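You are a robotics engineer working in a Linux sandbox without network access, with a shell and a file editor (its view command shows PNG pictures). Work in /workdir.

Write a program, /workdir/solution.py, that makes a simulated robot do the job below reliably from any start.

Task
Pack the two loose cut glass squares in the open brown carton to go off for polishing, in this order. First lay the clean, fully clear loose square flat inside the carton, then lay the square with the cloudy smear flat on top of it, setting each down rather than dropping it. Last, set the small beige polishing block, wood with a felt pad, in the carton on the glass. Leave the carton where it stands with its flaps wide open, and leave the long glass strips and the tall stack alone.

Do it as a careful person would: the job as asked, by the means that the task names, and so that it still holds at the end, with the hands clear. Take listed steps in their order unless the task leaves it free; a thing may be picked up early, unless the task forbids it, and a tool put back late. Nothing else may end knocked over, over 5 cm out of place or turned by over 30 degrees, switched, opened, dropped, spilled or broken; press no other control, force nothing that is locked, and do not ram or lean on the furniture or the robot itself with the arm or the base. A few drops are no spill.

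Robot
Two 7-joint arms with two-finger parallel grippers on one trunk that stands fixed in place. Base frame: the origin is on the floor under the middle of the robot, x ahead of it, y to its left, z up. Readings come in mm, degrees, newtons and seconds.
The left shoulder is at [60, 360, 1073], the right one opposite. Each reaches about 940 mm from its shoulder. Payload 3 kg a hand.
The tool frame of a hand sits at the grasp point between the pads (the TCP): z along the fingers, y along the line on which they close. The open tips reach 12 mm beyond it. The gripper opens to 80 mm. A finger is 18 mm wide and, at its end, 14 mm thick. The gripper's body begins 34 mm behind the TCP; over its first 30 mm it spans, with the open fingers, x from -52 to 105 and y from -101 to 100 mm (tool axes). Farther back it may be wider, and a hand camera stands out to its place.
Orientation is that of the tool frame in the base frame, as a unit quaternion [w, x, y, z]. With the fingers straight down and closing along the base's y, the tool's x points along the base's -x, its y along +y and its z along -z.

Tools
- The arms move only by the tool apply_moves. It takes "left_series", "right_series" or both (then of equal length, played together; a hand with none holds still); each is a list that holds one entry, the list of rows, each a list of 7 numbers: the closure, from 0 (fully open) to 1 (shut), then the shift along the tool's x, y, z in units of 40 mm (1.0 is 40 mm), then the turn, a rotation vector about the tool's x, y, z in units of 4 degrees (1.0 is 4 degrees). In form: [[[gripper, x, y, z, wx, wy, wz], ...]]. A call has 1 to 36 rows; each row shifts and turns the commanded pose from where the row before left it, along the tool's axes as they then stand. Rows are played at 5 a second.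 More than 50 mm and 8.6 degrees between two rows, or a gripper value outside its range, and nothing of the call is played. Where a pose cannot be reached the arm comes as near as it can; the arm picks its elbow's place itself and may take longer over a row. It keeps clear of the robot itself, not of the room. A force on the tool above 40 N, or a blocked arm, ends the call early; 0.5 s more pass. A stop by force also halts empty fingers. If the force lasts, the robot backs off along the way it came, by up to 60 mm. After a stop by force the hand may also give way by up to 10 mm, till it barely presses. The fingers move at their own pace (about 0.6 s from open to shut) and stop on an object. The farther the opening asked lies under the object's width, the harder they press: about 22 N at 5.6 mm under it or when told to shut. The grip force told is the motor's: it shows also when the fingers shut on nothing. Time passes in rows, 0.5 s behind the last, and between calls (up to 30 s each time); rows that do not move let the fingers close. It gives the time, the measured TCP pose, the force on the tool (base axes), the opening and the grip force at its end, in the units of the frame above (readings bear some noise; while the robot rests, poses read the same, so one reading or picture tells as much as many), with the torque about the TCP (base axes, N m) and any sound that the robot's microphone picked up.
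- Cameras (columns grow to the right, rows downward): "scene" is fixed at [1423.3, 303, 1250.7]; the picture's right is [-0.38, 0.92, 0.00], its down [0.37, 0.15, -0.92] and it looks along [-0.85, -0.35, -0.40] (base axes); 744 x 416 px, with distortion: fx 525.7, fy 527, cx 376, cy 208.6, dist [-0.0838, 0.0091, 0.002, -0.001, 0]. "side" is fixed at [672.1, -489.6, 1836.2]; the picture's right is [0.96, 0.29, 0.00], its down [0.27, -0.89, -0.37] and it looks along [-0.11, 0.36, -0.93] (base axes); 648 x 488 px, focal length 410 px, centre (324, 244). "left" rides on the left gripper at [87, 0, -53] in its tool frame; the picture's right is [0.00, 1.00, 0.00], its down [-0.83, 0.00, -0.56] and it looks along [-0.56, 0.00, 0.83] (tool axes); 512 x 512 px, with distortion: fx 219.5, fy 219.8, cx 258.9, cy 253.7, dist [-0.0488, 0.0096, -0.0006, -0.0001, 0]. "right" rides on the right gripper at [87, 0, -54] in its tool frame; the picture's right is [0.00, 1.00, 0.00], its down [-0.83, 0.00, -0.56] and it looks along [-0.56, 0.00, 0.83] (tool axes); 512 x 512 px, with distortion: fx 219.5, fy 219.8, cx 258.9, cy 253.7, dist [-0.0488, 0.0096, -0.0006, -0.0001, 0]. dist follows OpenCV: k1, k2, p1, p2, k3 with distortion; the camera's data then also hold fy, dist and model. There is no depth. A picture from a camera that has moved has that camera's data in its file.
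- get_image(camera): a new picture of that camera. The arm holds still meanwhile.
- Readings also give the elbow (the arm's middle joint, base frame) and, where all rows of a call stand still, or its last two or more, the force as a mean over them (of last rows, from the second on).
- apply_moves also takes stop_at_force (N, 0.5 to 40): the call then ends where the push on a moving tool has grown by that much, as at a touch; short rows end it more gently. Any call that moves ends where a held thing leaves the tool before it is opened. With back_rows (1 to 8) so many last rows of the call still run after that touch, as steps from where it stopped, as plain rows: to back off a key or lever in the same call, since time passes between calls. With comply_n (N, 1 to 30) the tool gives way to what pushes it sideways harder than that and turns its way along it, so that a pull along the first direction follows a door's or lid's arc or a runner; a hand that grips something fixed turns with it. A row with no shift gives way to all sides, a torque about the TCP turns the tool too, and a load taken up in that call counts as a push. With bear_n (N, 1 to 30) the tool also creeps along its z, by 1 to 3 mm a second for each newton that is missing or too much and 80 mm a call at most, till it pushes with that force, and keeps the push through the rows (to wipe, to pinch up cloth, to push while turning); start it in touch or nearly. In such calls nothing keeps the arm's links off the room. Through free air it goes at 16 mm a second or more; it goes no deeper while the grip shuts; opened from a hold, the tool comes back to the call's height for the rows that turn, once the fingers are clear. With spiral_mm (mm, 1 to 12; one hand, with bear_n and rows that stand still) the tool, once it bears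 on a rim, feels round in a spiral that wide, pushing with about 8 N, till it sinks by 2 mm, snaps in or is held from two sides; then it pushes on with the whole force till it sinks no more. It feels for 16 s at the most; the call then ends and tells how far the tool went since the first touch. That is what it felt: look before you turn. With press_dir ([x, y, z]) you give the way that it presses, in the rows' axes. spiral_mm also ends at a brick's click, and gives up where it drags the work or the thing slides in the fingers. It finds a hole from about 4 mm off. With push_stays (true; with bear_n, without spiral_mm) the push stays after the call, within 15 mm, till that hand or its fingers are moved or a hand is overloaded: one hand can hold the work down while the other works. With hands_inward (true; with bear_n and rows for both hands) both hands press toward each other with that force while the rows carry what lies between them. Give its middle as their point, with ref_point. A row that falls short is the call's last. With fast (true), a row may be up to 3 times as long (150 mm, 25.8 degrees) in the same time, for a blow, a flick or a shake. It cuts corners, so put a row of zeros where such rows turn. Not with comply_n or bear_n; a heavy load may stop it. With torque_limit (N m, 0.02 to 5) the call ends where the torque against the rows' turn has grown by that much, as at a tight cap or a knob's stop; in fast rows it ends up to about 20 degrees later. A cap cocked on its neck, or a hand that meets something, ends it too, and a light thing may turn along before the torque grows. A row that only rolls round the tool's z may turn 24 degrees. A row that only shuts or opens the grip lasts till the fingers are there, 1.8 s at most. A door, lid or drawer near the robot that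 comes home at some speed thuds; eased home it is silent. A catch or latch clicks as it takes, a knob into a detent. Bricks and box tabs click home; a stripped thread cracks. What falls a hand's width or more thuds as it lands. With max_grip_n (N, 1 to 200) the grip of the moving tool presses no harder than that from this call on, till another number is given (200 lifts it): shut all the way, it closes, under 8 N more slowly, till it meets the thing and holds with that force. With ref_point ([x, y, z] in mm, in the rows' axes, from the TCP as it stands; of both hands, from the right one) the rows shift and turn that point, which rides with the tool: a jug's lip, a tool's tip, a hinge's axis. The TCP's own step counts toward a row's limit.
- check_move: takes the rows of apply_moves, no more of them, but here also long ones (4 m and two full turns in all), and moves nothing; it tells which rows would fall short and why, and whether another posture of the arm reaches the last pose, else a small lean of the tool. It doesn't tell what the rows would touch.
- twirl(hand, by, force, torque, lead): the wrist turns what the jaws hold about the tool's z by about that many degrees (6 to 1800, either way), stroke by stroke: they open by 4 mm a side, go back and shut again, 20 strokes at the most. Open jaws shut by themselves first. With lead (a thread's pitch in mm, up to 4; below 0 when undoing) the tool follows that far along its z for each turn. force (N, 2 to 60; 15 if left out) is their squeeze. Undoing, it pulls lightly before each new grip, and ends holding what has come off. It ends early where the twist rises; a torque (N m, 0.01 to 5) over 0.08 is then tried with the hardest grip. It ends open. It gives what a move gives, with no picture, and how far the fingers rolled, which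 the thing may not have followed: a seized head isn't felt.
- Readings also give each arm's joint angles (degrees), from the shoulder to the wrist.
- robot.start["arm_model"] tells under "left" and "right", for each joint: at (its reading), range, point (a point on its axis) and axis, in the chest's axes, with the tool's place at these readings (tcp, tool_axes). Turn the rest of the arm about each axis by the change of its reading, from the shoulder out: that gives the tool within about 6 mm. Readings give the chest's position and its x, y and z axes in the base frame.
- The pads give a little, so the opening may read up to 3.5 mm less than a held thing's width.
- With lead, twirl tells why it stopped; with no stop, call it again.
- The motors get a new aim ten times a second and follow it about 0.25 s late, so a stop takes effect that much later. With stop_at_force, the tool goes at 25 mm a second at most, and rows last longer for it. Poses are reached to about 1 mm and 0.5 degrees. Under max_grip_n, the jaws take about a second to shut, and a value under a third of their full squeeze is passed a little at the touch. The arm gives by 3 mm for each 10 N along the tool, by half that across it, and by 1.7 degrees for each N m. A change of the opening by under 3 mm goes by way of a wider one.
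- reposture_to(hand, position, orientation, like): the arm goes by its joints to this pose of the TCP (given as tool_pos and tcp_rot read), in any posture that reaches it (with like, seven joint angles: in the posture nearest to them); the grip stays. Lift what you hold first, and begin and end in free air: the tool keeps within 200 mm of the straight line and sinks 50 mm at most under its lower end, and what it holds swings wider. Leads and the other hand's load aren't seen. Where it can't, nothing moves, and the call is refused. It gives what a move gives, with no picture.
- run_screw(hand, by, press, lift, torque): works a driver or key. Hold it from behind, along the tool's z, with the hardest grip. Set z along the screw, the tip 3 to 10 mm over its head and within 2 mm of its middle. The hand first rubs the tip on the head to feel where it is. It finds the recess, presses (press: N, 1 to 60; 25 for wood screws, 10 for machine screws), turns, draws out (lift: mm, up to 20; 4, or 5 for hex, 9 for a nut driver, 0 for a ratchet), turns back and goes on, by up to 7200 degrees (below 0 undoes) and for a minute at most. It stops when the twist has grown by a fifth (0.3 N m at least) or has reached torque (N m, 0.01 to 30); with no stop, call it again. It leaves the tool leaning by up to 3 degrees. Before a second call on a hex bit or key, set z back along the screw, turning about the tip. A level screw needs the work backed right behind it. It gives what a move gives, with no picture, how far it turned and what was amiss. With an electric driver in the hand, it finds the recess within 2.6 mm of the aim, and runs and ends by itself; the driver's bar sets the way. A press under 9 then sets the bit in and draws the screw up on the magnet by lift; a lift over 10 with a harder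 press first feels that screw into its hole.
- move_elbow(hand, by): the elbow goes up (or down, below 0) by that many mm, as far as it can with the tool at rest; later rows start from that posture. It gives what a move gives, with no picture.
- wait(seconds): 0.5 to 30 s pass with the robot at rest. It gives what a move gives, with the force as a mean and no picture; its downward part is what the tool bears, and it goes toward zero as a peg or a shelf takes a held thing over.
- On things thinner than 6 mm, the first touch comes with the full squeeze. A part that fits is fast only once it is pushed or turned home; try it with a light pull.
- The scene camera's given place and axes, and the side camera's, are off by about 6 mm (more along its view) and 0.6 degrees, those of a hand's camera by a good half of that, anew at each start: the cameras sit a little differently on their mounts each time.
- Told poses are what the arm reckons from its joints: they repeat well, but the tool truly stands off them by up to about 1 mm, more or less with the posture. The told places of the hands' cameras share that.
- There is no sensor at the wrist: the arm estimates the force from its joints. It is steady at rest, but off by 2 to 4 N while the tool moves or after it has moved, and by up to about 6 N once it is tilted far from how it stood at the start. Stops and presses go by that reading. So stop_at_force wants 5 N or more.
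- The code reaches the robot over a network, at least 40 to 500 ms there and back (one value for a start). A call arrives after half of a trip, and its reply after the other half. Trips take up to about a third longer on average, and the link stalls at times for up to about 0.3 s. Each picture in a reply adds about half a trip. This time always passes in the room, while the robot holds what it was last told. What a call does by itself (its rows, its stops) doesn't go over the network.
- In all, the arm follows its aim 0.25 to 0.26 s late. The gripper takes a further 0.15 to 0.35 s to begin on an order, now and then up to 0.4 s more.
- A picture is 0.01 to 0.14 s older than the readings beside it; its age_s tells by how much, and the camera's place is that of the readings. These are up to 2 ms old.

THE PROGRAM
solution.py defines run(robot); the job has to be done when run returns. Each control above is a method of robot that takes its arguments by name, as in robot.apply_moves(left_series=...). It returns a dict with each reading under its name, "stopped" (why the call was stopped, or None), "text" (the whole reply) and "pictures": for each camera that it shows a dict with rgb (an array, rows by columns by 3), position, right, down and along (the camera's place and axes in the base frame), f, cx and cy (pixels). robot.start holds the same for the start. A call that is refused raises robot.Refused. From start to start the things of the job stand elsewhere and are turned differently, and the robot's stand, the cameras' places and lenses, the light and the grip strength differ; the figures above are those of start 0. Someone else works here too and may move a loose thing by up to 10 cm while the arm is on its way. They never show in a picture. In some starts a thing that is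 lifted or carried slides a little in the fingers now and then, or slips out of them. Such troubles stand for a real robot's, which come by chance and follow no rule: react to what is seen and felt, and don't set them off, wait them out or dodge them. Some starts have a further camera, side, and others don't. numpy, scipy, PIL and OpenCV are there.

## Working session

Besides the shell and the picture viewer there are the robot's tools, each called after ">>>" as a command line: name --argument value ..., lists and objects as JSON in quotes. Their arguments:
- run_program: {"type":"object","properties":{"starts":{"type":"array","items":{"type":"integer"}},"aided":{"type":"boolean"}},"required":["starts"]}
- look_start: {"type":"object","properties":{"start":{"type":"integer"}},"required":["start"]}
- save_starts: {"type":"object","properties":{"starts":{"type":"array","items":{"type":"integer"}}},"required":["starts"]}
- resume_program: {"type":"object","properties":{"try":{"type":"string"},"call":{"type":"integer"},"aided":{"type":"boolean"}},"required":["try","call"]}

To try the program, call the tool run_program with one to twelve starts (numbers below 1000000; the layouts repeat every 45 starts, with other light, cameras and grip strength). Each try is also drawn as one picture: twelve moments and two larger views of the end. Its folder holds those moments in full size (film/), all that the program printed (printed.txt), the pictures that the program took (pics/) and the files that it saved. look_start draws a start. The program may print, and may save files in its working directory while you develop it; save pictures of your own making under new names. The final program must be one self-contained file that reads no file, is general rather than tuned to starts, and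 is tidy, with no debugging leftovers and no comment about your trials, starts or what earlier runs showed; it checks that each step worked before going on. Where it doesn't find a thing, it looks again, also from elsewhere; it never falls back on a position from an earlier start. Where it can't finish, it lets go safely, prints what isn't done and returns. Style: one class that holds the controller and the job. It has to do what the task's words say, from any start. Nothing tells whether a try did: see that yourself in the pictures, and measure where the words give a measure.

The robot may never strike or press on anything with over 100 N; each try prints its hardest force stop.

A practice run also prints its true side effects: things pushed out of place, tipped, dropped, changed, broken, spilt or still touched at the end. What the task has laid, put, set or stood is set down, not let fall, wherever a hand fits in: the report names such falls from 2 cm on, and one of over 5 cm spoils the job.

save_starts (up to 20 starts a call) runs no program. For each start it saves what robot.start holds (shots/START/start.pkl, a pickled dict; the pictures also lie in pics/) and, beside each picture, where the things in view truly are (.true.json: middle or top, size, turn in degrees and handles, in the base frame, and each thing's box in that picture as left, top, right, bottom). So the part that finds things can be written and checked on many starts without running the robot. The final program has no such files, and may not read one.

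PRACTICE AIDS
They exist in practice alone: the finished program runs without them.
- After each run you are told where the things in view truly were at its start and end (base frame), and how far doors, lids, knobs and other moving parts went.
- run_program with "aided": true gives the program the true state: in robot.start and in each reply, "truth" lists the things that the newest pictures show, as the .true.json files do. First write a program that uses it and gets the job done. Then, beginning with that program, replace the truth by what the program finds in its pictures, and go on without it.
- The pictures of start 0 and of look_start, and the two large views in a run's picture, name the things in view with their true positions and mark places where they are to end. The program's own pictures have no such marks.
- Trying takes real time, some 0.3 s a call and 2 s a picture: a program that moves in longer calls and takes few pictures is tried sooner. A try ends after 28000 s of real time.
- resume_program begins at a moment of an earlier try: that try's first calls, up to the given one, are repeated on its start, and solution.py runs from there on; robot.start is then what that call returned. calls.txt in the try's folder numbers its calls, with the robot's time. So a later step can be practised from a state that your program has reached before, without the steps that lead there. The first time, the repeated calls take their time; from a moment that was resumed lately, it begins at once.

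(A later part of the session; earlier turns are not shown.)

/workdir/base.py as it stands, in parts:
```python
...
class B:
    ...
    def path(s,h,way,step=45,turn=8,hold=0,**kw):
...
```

>>> run_program --starts '[223,224,225,226,227,228,229,230,231,232,233,239]'

```text
start 223: the program ran to its end; ended at 377 s after 142 calls; force stops 0; side effects: none; picture: runs/070_start223/film.png
truly, at the start (base frame, mm): single glass square middle [687.0, -251.0, 802.0], turned -116.0 degrees; small carton top [896.0, 347.0, 804.0], turned 101.0 degrees; smeared glass square middle [626.0, -555.0, 802.0], turned 130.0 degrees; felt polishing block middle [700.0, 368.0, 815.0], turned -10.0 degrees; first square of the left glass strip middle [856.0, -388.0, 802.0], turned -90.0 degrees; carton back flap middle [801.0, 329.0, 886.0], turned to 150.0 degrees (shut 0.0, open 150.0); first square of the single glass strip middle [602.0, -47.0, 802.0], turned -91.0 degrees; first square of the middle glass strip middle [856.0, -498.0, 802.0], turned -90.0 degrees; second square of the single glass strip middle [711.0, -49.0, 802.0], turned -91.0 degrees; third square of the single glass strip middle [820.0, -51.0, 802.0], turned -91.0 degrees; second square of the left glass strip middle [965.0, -388.0, 802.0], turned -90.0 degrees; first square of the right glass strip middle [857.0, -608.0, 802.0], turned -90.0 degrees
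truly, at the end (base frame, mm): single glass square middle [900.0, 330.0, 806.0], turned -169.0 degrees; small carton top [896.0, 346.0, 804.0], turned 101.0 degrees; smeared glass square middle [899.0, 330.0, 811.0], turned 101.0 degrees; felt polishing block middle [894.0, 349.0, 829.0], turned -168.0 degrees; carton back flap middle [801.0, 327.0, 886.0], turned to 150.0 degrees (shut 0.0, open 150.0); first square of the single glass strip middle [602.0, -47.0, 802.0], turned -91.0 degrees; second square of the single glass strip middle [711.0, -49.0, 802.0], turned -91.0 degrees
truly, parts that move: carton back flap turns from 0 (shut) to 150 (open) degrees: 150 at the start, 150 to 150 on the way, 150 at the end; carton front flap turns from 0 (shut) to 150 (open) degrees: 150 at the start, 150 to 150 on the way, 150 at the end

start 224: the program ran to its end; ended at 285 s after 126 calls; force stops 0; side effects: none; picture: runs/070_start224/film.png
truly, at the start (base frame, mm): single glass square middle [618.0, -161.0, 802.0], turned -140.0 degrees; small carton top [927.0, 197.0, 804.0], turned 118.0 degrees; smeared glass square middle [570.0, -515.0, 802.0], turned -4.0 degrees; felt polishing block middle [668.0, 502.0, 815.0], turned -62.0 degrees; first square of the single glass strip middle [552.0, 3.0, 802.0], turned -91.0 degrees; second square of the single glass strip middle [661.0, 1.0, 802.0], turned -91.0 degrees; first square of the left glass strip middle [806.0, -338.0, 802.0], turned -90.0 degrees; carton back flap middle [842.0, 152.0, 886.0], turned to 150.0 degrees (shut 0.0, open 150.0); third square of the single glass strip middle [770.0, -1.0, 802.0], turned -91.0 degrees; first square of the middle glass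 strip middle [806.0, -448.0, 802.0], turned -90.0 degrees; second square of the left glass strip middle [915.0, -338.0, 802.0], turned -90.0 degrees
truly, at the end (base frame, mm): single glass square middle [936.0, 179.0, 806.0], turned -151.0 degrees; small carton top [927.0, 193.0, 804.0], turned 119.0 degrees; smeared glass square middle [934.0, 179.0, 811.0], turned -61.0 degrees; felt polishing block middle [929.0, 199.0, 829.0], turned -177.0 degrees; first square of the single glass strip middle [552.0, 3.0, 802.0], turned -91.0 degrees; second square of the single glass strip middle [661.0, 1.0, 802.0], turned -91.0 degrees; carton back flap middle [843.0, 146.0, 886.0], turned to 150.0 degrees (shut 0.0, open 150.0); first square of the right glass strip middle [807.0, -558.0, 802.0], turned -90.0 degrees; first square of the middle glass strip middle [806.0, -448.0, 802.0], turned -90.0 degrees
truly, parts that move: carton back flap turns from 0 (shut) to 150 (open) degrees: 150 at the start, 150 to 150 on the way, 150 at the end; carton front flap turns from 0 (shut) to 150 (open) degrees: 150 at the start, 150 to 150 on the way, 150 at the end

start 225: the program ran to its end; ended at 358 s after 129 calls; force stops 0; side effects: none; picture: runs/070_start225/film.png
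truly, at the start (base frame, mm): single glass square middle [614.0, -262.0, 802.0], turned -36.0 degrees; small carton top [863.0, 113.0, 804.0], turned 36.0 degrees; smeared glass square middle [564.0, -499.0, 802.0], turned -70.0 degrees; felt polishing block middle [734.0, 287.0, 815.0], turned 80.0 degrees; first square of the single glass strip middle [552.0, -47.0, 802.0], turned -91.0 degrees; second square of the single glass strip middle [661.0, -49.0, 802.0], turned -91.0 degrees; carton back flap middle [806.0, 191.0, 886.0], turned to 150.0 degrees (shut 0.0, open 150.0); third square of the single glass strip middle [770.0, -51.0, 802.0], turned -91.0 degrees; small carton middle [863.0, 113.0, 835.0], turned 36.0 degrees; first square of the left glass strip middle [806.0, -388.0, 802.0], turned -90.0 degrees
truly, at the end (base frame, mm): single glass square middle [877.0, 122.0, 806.0], turned 36.0 degrees; small carton top [864.0, 114.0, 804.0], turned 36.0 degrees; smeared glass square middle [875.0, 124.0, 811.0], turned -54.0 degrees; felt polishing block middle [863.0, 109.0, 829.0], turned 140.0 degrees; carton back flap middle [808.0, 192.0, 886.0], turned to 150.0 degrees (shut 0.0, open 150.0); first square of the single glass strip middle [552.0, -47.0, 802.0], turned -91.0 degrees; second square of the single glass strip middle [661.0, -49.0, 802.0], turned -91.0 degrees; first square of the middle glass strip middle [806.0, -498.0, 802.0], turned -90.0 degrees; first square of the right glass strip middle [807.0, -608.0, 802.0], turned -90.0 degrees; first square of the left glass strip middle [806.0, -388.0, 802.0], turned -90.0 degrees
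truly, parts that move: carton back flap turns from 0 (shut) to 150 (open) degrees: 150 at the start, 150 to 150 on the way, 150 at the end; carton front flap turns from 0 (shut) to 150 (open) degrees: 150 at the start, 150 to 150 on the way, 150 at the end

start 226: the program ran to its end; ended at 418 s after 159 calls; force stops 0; side effects: none; picture: runs/070_start226/film.png
truly, at the start (base frame, mm): single glass square middle [794.0, -119.0, 802.0], turned -32.0 degrees; small carton top [869.0, 339.0, 804.0], turned 158.0 degrees; smeared glass square middle [675.0, -331.0, 802.0], turned -8.0 degrees; felt polishing block middle [662.0, 340.0, 815.0], turned -79.0 degrees; first square of the single glass strip middle [603.0, 53.0, 802.0], turned -91.0 degrees; second square of the single glass strip middle [711.0, 51.0, 802.0], turned -91.0 degrees; carton back flap middle [834.0, 249.0, 886.0], turned to 150.0 degrees (shut 0.0, open 150.0); first square of the left glass strip middle [856.0, -288.0, 802.0], turned -90.0 degrees; third square of the single glass strip middle [820.0, 49.0, 802.0], turned -91.0 degrees
truly, at the end (base frame, mm): single glass square middle [885.0, 333.0, 806.0], turned -22.0 degrees; small carton top [870.0, 339.0, 804.0], turned 158.0 degrees; smeared glass square middle [885.0, 334.0, 811.0], turned -22.0 degrees; felt polishing block middle [869.0, 340.0, 829.0], turned -113.0 degrees; first square of the single glass strip middle [603.0, 53.0, 802.0], turned -91.0 degrees; second square of the single glass strip middle [711.0, 51.0, 802.0], turned -91.0 degrees; carton back flap middle [835.0, 249.0, 886.0], turned to 150.0 degrees (shut 0.0, open 150.0)
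truly, parts that move: carton back flap turns from 0 (shut) to 150 (open) degrees: 150 at the start, 150 to 150 on the way, 150 at the end; carton front flap turns from 0 (shut) to 150 (open) degrees: 150 at the start, 150 to 150 on the way, 150 at the end
A step failed: the left arm was stopped in row 11 (left hand): the held thing left the tool; the commanded pose is now the measured one.

start 227: the program ran to its end; ended at 339 s after 128 calls; force stops 0; side effects: none; picture: runs/070_start227/film.png
truly, at the start (base frame, mm): single glass square middle [790.0, -115.0, 802.0], turned -122.0 degrees; small carton top [657.0, 230.0, 804.0], turned 133.0 degrees; smeared glass square middle [670.0, -339.0, 802.0], turned -14.0 degrees; felt polishing block middle [859.0, 367.0, 815.0], turned -79.0 degrees; carton back flap middle [586.0, 165.0, 886.0], turned to 150.0 degrees (shut 0.0, open 150.0); carton front flap middle [728.0, 295.0, 886.0], turned to 150.0 degrees (shut 0.0, open 150.0); small carton middle [657.0, 230.0, 835.0], turned 133.0 degrees; first square of the single glass strip middle [553.0, 53.0, 802.0], turned -91.0 degrees; second square of the single glass strip middle [661.0, 51.0, 802.0], turned -91.0 degrees; first square of the left glass strip middle [806.0, -288.0, 802.0], turned -90.0 degrees; third square of the single glass strip middle [770.0, 49.0, 802.0], turned -91.0 degrees; first square of the middle glass strip middle [806.0, -398.0, 802.0], turned -90.0 degrees
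truly, at the end (base frame, mm): single glass square middle [669.0, 218.0, 806.0], turned -137.0 degrees; small carton top [658.0, 229.0, 804.0], turned 133.0 degrees; smeared glass square middle [667.0, 217.0, 811.0], turned -47.0 degrees; felt polishing block middle [672.0, 231.0, 829.0], turned 42.0 degrees; carton back flap middle [587.0, 163.0, 886.0], turned to 150.0 degrees (shut 0.0, open 150.0); small carton middle [658.0, 229.0, 835.0], turned 133.0 degrees; carton front flap middle [728.0, 294.0, 886.0], turned to 150.0 degrees (shut 0.0, open 150.0); first square of the single glass strip middle [553.0, 53.0, 802.0], turned -91.0 degrees; second square of the single glass strip middle [661.0, 51.0, 802.0], turned -91.0 degrees; first square of the right glass strip middle [807.0, -508.0, 802.0], turned -90.0 degrees; third square of the single glass strip middle [770.0, 49.0, 802.0], turned -91.0 degrees; first square of the middle glass strip middle [806.0, -398.0, 802.0], turned -90.0 degrees
truly, parts that move: carton back flap turns from 0 (shut) to 150 (open) degrees: 150 at the start, 150 to 150 on the way, 150 at the end; carton front flap turns from 0 (shut) to 150 (open) degrees: 150 at the start, 150 to 150 on the way, 150 at the end

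start 228: the program ran to its end; ended at 374 s after 127 calls; force stops 0; side effects: none; picture: runs/070_start228/film.png
truly, at the start (base frame, mm): single glass square middle [730.0, -243.0, 802.0], turned -58.0 degrees; small carton top [889.0, 190.0, 804.0], turned -10.0 degrees; smeared glass square middle [600.0, -407.0, 802.0], turned -168.0 degrees; felt polishing block middle [859.0, 336.0, 815.0], turned -44.0 degrees; carton front flap middle [873.0, 95.0, 886.0], turned to 150.0 degrees (shut 0.0, open 150.0); first square of the single glass strip middle [552.0, -47.0, 802.0], turned -91.0 degrees; second square of the single glass strip middle [661.0, -49.0, 802.0], turned -91.0 degrees; carton back flap middle [905.0, 285.0, 886.0], turned to 150.0 degrees (shut 0.0, open 150.0); small carton middle [889.0, 190.0, 835.0], turned -10.0 degrees; first square of the left glass strip middle [806.0, -388.0, 802.0], turned -90.0 degrees; third square of the single glass strip middle [770.0, -51.0, 802.0], turned -91.0 degrees
truly, at the end (base frame, mm): single glass square middle [906.0, 184.0, 806.0], turned -100.0 degrees; small carton top [891.0, 189.0, 804.0], turned -10.0 degrees; smeared glass square middle [906.0, 184.0, 811.0], turned 170.0 degrees; felt polishing block middle [878.0, 193.0, 829.0], turned -133.0 degrees; first square of the single glass strip middle [552.0, -47.0, 802.0], turned -91.0 degrees; second square of the single glass strip middle [661.0, -49.0, 802.0], turned -91.0 degrees; first square of the middle glass strip middle [806.0, -498.0, 802.0], turned -90.0 degrees; first square of the right glass strip middle [807.0, -608.0, 802.0], turned -90.0 degrees; first square of the left glass strip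 middle [806.0, -388.0, 802.0], turned -90.0 degrees; carton front flap middle [875.0, 94.0, 886.0], turned to 150.0 degrees (shut 0.0, open 150.0)
truly, parts that move: carton front flap turns from 0 (shut) to 150 (open) degrees: 150 at the start, 150 to 150 on the way, 150 at the end; carton back flap turns from 0 (shut) to 150 (open) degrees: 150 at the start, 150 to 150 on the way, 150 at the end

start 229: the program ran to its end; ended at 304 s after 113 calls; force stops 0; side effects: none; picture: runs/070_start229/film.png
truly, at the start (base frame, mm): single glass square middle [621.0, -205.0, 802.0], turned 169.0 degrees; small carton top [846.0, 314.0, 804.0], turned 151.0 degrees; smeared glass square middle [583.0, -488.0, 802.0], turned 139.0 degrees; felt polishing block middle [647.0, 493.0, 815.0], turned 85.0 degrees; carton back flap middle [799.0, 230.0, 886.0], turned to 150.0 degrees (shut 0.0, open 150.0); small carton middle [846.0, 314.0, 835.0], turned 151.0 degrees; first square of the single glass strip middle [552.0, 3.0, 802.0], turned -91.0 degrees; second square of the single glass strip middle [661.0, 1.0, 802.0], turned -91.0 degrees; carton front flap middle [893.0, 398.0, 886.0], turned to 150.0 degrees (shut 0.0, open 150.0); first square of the left glass strip middle [806.0, -338.0, 802.0], turned -90.0 degrees; third square of the single glass strip middle [770.0, -1.0, 802.0], turned -91.0 degrees; first square of the middle glass strip middle [806.0, -448.0, 802.0], turned -90.0 degrees; second square of the left glass strip middle [915.0, -338.0, 802.0], turned -90.0 degrees; fourth square of the single glass strip middle [879.0, -2.0, 802.0], turned -91.0 degrees
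truly, at the end (base frame, mm): single glass square middle [860.0, 307.0, 806.0], turned 151.0 degrees; small carton top [847.0, 313.0, 804.0], turned 151.0 degrees; smeared glass square middle [861.0, 306.0, 811.0], turned 151.0 degrees; felt polishing block middle [851.0, 311.0, 829.0], turned -119.0 degrees; first square of the single glass strip middle [552.0, 3.0, 802.0], turned -91.0 degrees; carton back flap middle [800.0, 229.0, 886.0], turned to 150.0 degrees (shut 0.0, open 150.0); second square of the single glass strip middle [661.0, 1.0, 802.0], turned -91.0 degrees; first square of the right glass strip middle [807.0, -558.0, 802.0], turned -90.0 degrees; first square of the middle glass strip middle [806.0, -448.0, 802.0], turned -90.0 degrees; third square of the single glass strip middle [770.0, -1.0, 802.0], turned -91.0 degrees
truly, parts that move: carton back flap turns from 0 (shut) to 150 (open) degrees: 150 at the start, 150 to 150 on the way, 150 at the end; carton front flap turns from 0 (shut) to 150 (open) degrees: 150 at the start, 150 to 150 on the way, 150 at the end

start 230: the program ran to its end; ended at 314 s after 128 calls; force stops 0; side effects: none; picture: runs/070_start230/film.png
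truly, at the start (base frame, mm): single glass square middle [687.0, -226.0, 802.0], turned 111.0 degrees; small carton top [571.0, 246.0, 804.0], turned 52.0 degrees; smeared glass square middle [549.0, -465.0, 802.0], turned -85.0 degrees; felt polishing block middle [768.0, 417.0, 815.0], turned 28.0 degrees; carton back flap middle [495.0, 305.0, 886.0], turned to 150.0 degrees (shut 0.0, open 150.0); carton front flap middle [647.0, 187.0, 886.0], turned to 150.0 degrees (shut 0.0, open 150.0); small carton middle [571.0, 246.0, 835.0], turned 52.0 degrees; second square of the single glass strip middle [611.0, -49.0, 802.0], turned -91.0 degrees; first square of the single glass strip middle [502.0, -47.0, 802.0], turned -91.0 degrees; third square of the single glass strip middle [720.0, -51.0, 802.0], turned -91.0 degrees; first square of the left glass strip middle [756.0, -388.0, 802.0], turned -90.0 degrees; fourth square of the single glass strip middle [829.0, -52.0, 802.0], turned -91.0 degrees; first square of the middle glass strip middle [756.0, -498.0, 802.0], turned -90.0 degrees; second square of the left glass strip middle [865.0, -388.0, 802.0], turned -90.0 degrees
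truly, at the end (base frame, mm): single glass square middle [582.0, 259.0, 806.0], turned 142.0 degrees; small carton top [572.0, 247.0, 804.0], turned 52.0 degrees; smeared glass square middle [583.0, 257.0, 811.0], turned -38.0 degrees; felt polishing block middle [580.0, 248.0, 829.0], turned -39.0 degrees; carton back flap middle [496.0, 306.0, 886.0], turned to 150.0 degrees (shut 0.0, open 150.0); carton front flap middle [648.0, 188.0, 886.0], turned to 150.0 degrees (shut 0.0, open 150.0); small carton middle [572.0, 247.0, 835.0], turned 52.0 degrees; first square of the single glass strip middle [502.0, -47.0, 802.0], turned -91.0 degrees; first square of the middle glass strip middle [756.0, -498.0, 802.0], turned -90.0 degrees; first square of the right glass strip middle [757.0, -608.0, 802.0], turned -90.0 degrees; second square of the single glass strip middle [611.0, -49.0, 802.0], turned -91.0 degrees; first square of the left glass strip middle [756.0, -388.0, 802.0], turned -90.0 degrees; third square of the single glass strip middle [720.0, -51.0, 802.0], turned -91.0 degrees
truly, parts that move: carton back flap turns from 0 (shut) to 150 (open) degrees: 150 at the start, 150 to 150 on the way, 150 at the end; carton front flap turns from 0 (shut) to 150 (open) degrees: 150 at the start, 150 to 150 on the way, 150 at the end

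start 231: the program ran to its end; ended at 255 s after 119 calls; force stops 0; side effects: none; picture: runs/070_start231/film.png
truly, at the start (base frame, mm): single glass square middle [541.0, -138.0, 802.0], turned 137.0 degrees; small carton top [668.0, 164.0, 804.0], turned -26.0 degrees; smeared glass square middle [555.0, -359.0, 802.0], turned 0.0 degrees; felt polishing block middle [628.0, 379.0, 815.0], turned 35.0 degrees; carton back flap middle [711.0, 250.0, 886.0], turned to 150.0 degrees (shut 0.0, open 150.0); first square of the left glass strip middle [756.0, -338.0, 802.0], turned -90.0 degrees; carton front flap middle [625.0, 77.0, 886.0], turned to 150.0 degrees (shut 0.0, open 150.0); small carton middle [668.0, 164.0, 835.0], turned -26.0 degrees; second square of the single glass strip middle [611.0, 1.0, 802.0], turned -91.0 degrees; third square of the single glass strip middle [720.0, -1.0, 802.0], turned -91.0 degrees; second square of the left glass strip middle [865.0, -338.0, 802.0], turned -90.0 degrees; first square of the middle glass strip middle [756.0, -448.0, 802.0], turned -90.0 degrees; first square of the single glass strip middle [502.0, 3.0, 802.0], turned -91.0 degrees; fourth square of the single glass strip middle [829.0, -2.0, 802.0], turned -91.0 degrees; second square of the middle glass strip middle [865.0, -447.0, 802.0], turned -90.0 degrees; third square of the left glass strip middle [974.0, -337.0, 802.0], turned -90.0 degrees
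truly, at the end (base frame, mm): single glass square middle [684.0, 156.0, 806.0], turned 154.0 degrees; small carton top [671.0, 163.0, 804.0], turned -26.0 degrees; smeared glass square middle [683.0, 155.0, 811.0], turned -26.0 degrees; felt polishing block middle [681.0, 168.0, 829.0], turned -118.0 degrees; carton front flap middle [628.0, 77.0, 886.0], turned to 150.0 degrees (shut 0.0, open 150.0); carton back flap middle [713.0, 249.0, 886.0], turned to 150.0 degrees (shut 0.0, open 150.0); small carton middle [671.0, 163.0, 835.0], turned -26.0 degrees; first square of the single glass strip middle [502.0, 3.0, 802.0], turned -91.0 degrees; second square of the single glass strip middle [611.0, 1.0, 802.0], turned -91.0 degrees; first square of the right glass strip middle [757.0, -558.0, 802.0], turned -90.0 degrees; first square of the middle glass strip middle [756.0, -448.0, 802.0], turned -90.0 degrees; third square of the single glass strip middle [720.0, -1.0, 802.0], turned -91.0 degrees; first square of the left glass strip middle [756.0, -338.0, 802.0], turned -90.0 degrees; first square of the short glass strip middle [774.0, -701.0, 802.0], turned -91.0 degrees
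truly, parts that move: carton back flap turns from 0 (shut) to 150 (open) degrees: 150 at the start, 150 to 150 on the way, 150 at the end; carton front flap turns from 0 (shut) to 150 (open) degrees: 150 at the start, 150 to 150 on the way, 150 at the end

start 232: the program ran to its end; ended at 254 s after 112 calls; force stops 0; side effects: none; picture: runs/070_start232/film.png
truly, at the start (base frame, mm): single glass square middle [644.0, -219.0, 802.0], turned 74.0 degrees; small carton top [699.0, 203.0, 804.0], turned 147.0 degrees; smeared glass square middle [610.0, -564.0, 802.0], turned -24.0 degrees; felt polishing block middle [745.0, 405.0, 815.0], turned 143.0 degrees; carton back flap middle [647.0, 122.0, 886.0], turned to 150.0 degrees (shut 0.0, open 150.0); carton front flap middle [751.0, 284.0, 886.0], turned to 150.0 degrees (shut 0.0, open 150.0); small carton middle [699.0, 203.0, 835.0], turned 147.0 degrees; first square of the single glass strip middle [602.0, 3.0, 802.0], turned -91.0 degrees; second square of the single glass strip middle [711.0, 1.0, 802.0], turned -91.0 degrees
truly, at the end (base frame, mm): single glass square middle [713.0, 195.0, 806.0], turned 57.0 degrees; small carton top [700.0, 203.0, 804.0], turned 147.0 degrees; smeared glass square middle [713.0, 194.0, 811.0], turned -33.0 degrees; felt polishing block middle [711.0, 206.0, 829.0], turned -123.0 degrees; carton back flap middle [648.0, 121.0, 886.0], turned to 150.0 degrees (shut 0.0, open 150.0); carton front flap middle [752.0, 284.0, 886.0], turned to 150.0 degrees (shut 0.0, open 150.0); small carton middle [700.0, 203.0, 835.0], turned 147.0 degrees; first square of the single glass strip middle [602.0, 3.0, 802.0], turned -91.0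 degrees; second square of the single glass strip middle [711.0, 1.0, 802.0], turned -91.0 degrees
truly, parts that move: carton back flap turns from 0 (shut) to 150 (open) degrees: 150 at the start, 150 to 150 on the way, 150 at the end; carton front flap turns from 0 (shut) to 150 (open) degrees: 150 at the start, 150 to 150 on the way, 150 at the end

start 233: the program ran to its end; ended at 276 s after 120 calls; force stops 0; side effects: none; picture: runs/070_start233/film.png
truly, at the start (base frame, mm): single glass square middle [581.0, -121.0, 802.0], turned 83.0 degrees; small carton top [664.0, 236.0, 804.0], turned 101.0 degrees; smeared glass square middle [573.0, -466.0, 802.0], turned 127.0 degrees; felt polishing block middle [779.0, 520.0, 815.0], turned -164.0 degrees; carton back flap middle [569.0, 218.0, 886.0], turned to 150.0 degrees (shut 0.0, open 150.0); small carton middle [664.0, 236.0, 835.0], turned 101.0 degrees; carton front flap middle [759.0, 254.0, 886.0], turned to 150.0 degrees (shut 0.0, open 150.0); first square of the left glass strip middle [756.0, -338.0, 802.0], turned -90.0 degrees; second square of the single glass strip middle [611.0, 1.0, 802.0], turned -91.0 degrees; first square of the single glass strip middle [502.0, 3.0, 802.0], turned -91.0 degrees; first square of the middle glass strip middle [756.0, -448.0, 802.0], turned -90.0 degrees; third square of the single glass strip middle [720.0, -1.0, 802.0], turned -91.0 degrees; second square of the left glass strip middle [865.0, -338.0, 802.0], turned -90.0 degrees
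truly, at the end (base frame, mm): single glass square middle [659.0, 252.0, 806.0], turned -169.0 degrees; small carton top [664.0, 237.0, 804.0], turned 101.0 degrees; smeared glass square middle [659.0, 252.0, 811.0], turned -79.0 degrees; felt polishing block middle [671.0, 246.0, 829.0], turned -169.0 degrees; carton back flap middle [569.0, 219.0, 886.0], turned to 150.0 degrees (shut 0.0, open 150.0); small carton middle [664.0, 237.0, 835.0], turned 101.0 degrees; carton front flap middle [758.0, 255.0, 886.0], turned to 150.0 degrees (shut 0.0, open 150.0); first square of the single glass strip middle [502.0, 3.0, 802.0], turned -91.0 degrees; second square of the single glass strip middle [611.0, 1.0, 802.0], turned -91.0 degrees; first square of the right glass strip middle [757.0, -558.0, 802.0], turned -90.0 degrees; first square of the middle glass strip middle [756.0, -448.0, 802.0], turned -90.0 degrees; third square of the single glass strip middle [720.0, -1.0, 802.0], turned -91.0 degrees; first square of the left glass strip middle [756.0, -338.0, 802.0], turned -90.0 degrees; first square of the short glass strip middle [774.0, -701.0, 802.0], turned -91.0 degrees
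truly, parts that move: carton back flap turns from 0 (shut) to 150 (open) degrees: 150 at the start, 150 to 150 on the way, 150 at the end; carton front flap turns from 0 (shut) to 150 (open) degrees: 150 at the start, 150 to 150 on the way, 150 at the end

start 239: the program ran to its end; ended at 359 s after 137 calls; force stops 0; side effects: none; picture: runs/070_start239/film.png
truly, at the start (base frame, mm): single glass square middle [730.0, -138.0, 802.0], turned -86.0 degrees; small carton top [966.0, 296.0, 804.0], turned -18.0 degrees; smeared glass square middle [675.0, -409.0, 802.0], turned -149.0 degrees; felt polishing block middle [885.0, 452.0, 815.0], turned 59.0 degrees; first square of the left glass strip middle [806.0, -288.0, 802.0], turned -90.0 degrees; first square of the middle glass strip middle [806.0, -398.0, 802.0], turned -90.0 degrees; first square of the single glass strip middle [553.0, 53.0, 802.0], turned -91.0 degrees; second square of the single glass strip middle [661.0, 51.0, 802.0], turned -91.0 degrees; second square of the left glass strip middle [915.0, -288.0, 802.0], turned -90.0 degrees; first square of the right glass strip middle [807.0, -508.0, 802.0], turned -90.0 degrees; second square of the middle glass strip middle [915.0, -397.0, 802.0], turned -90.0 degrees; third square of the single glass strip middle [770.0, 49.0, 802.0], turned -91.0 degrees; carton front flap middle [937.0, 204.0, 886.0], turned to 150.0 degrees (shut 0.0, open 150.0)
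truly, at the end (base frame, mm): single glass square middle [982.0, 291.0, 806.0], turned -107.0 degrees; small carton top [967.0, 295.0, 804.0], turned -17.0 degrees; smeared glass square middle [982.0, 291.0, 811.0], turned 163.0 degrees; felt polishing block middle [958.0, 310.0, 829.0], turned 10.0 degrees; first square of the single glass strip middle [553.0, 53.0, 802.0], turned -91.0 degrees; second square of the single glass strip middle [661.0, 51.0, 802.0], turned -91.0 degrees; first square of the right glass strip middle [807.0, -508.0, 802.0], turned -90.0 degrees; third square of the single glass strip middle [770.0, 49.0, 802.0], turned -91.0 degrees; first square of the middle glass strip middle [806.0, -398.0, 802.0], turned -90.0 degrees
truly, parts that move: carton front flap turns from 0 (shut) to 150 (open) degrees: 150 at the start, 150 to 150 on the way, 150 at the end; carton back flap turns from 0 (shut) to 150 (open) degrees: 150 at the start, 150 to 150 on the way, 150 at the end
```

```bash
cd /workdir && cmp solution.py runs/070_start239/solution.py && cmp solution.py runs/069_start173/solution.py && echo "same file as tested"; grep -n -i -E "truth|open\(|pickle|debug|TODO|imwrite|import os" solution.py; grep -c "^class " solution.py; grep -n "print(" solution.py; cat runs/069_*/printed.txt runs/070_*/printed.txt; python3 - <<'EOF'
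from PIL import Image, ImageDraw
import glob,os
fs=sorted(glob.glob('/workdir/runs/070_start226/pics/*_left.png'))[-15:]
W=Image.new('RGB',(256*5,256*3))
for i,f in enumerate(fs):
    im=Image.open(f).convert('RGB').resize((256,256)); ImageDraw.Draw(im).text((2,2),os.path.basename(f)[:3],fill=(255,0,0)); W.paste(im,(256*(i%5),256*(i//5)))
W.save('/workdir/slips_view.png')
EOF
```

```text
same file as tested
1
1302:            print(f'A step failed: {error}.')
1323:            print(f'Stopped, as {error}. Not packed: {", ".join(ORDER[len(self.packed):])}.')
A step failed: the left arm was stopped in row 11 (left hand): the held thing left the tool; the commanded pose is now the measured one.
```

View /workdir/slips_view.png

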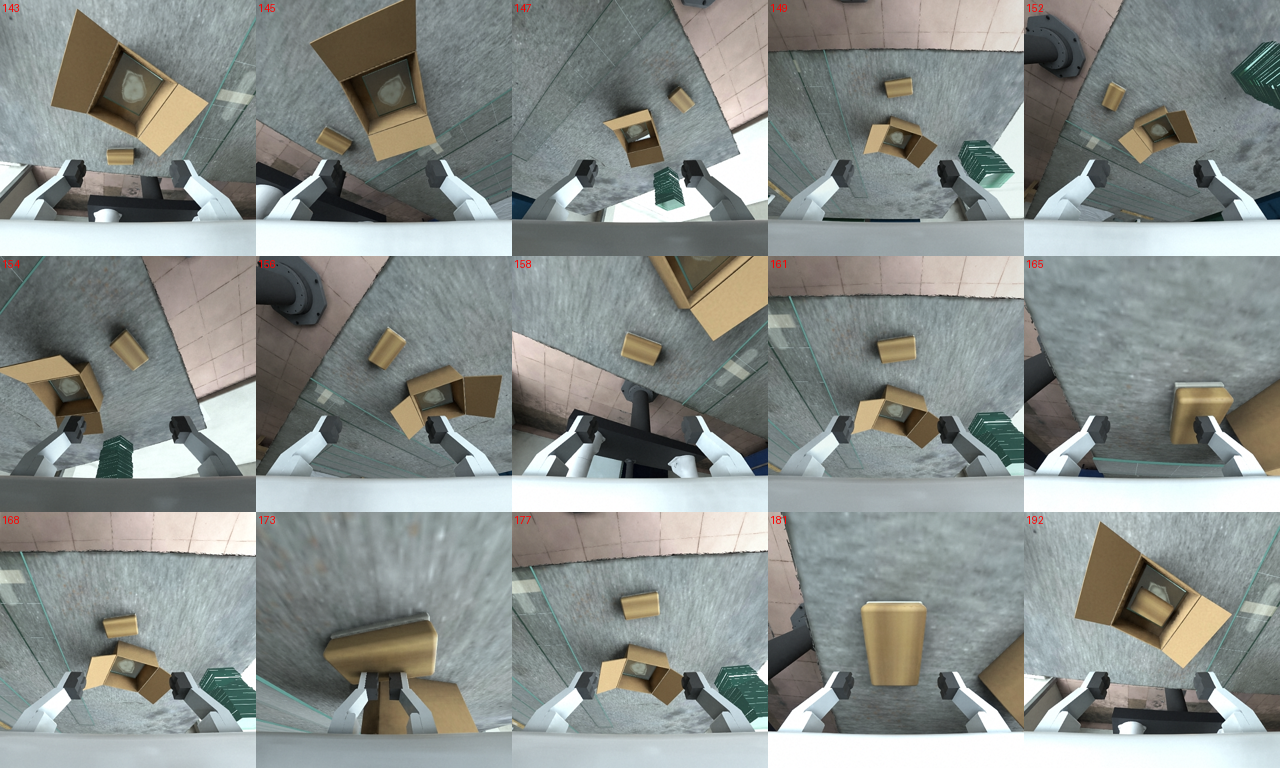

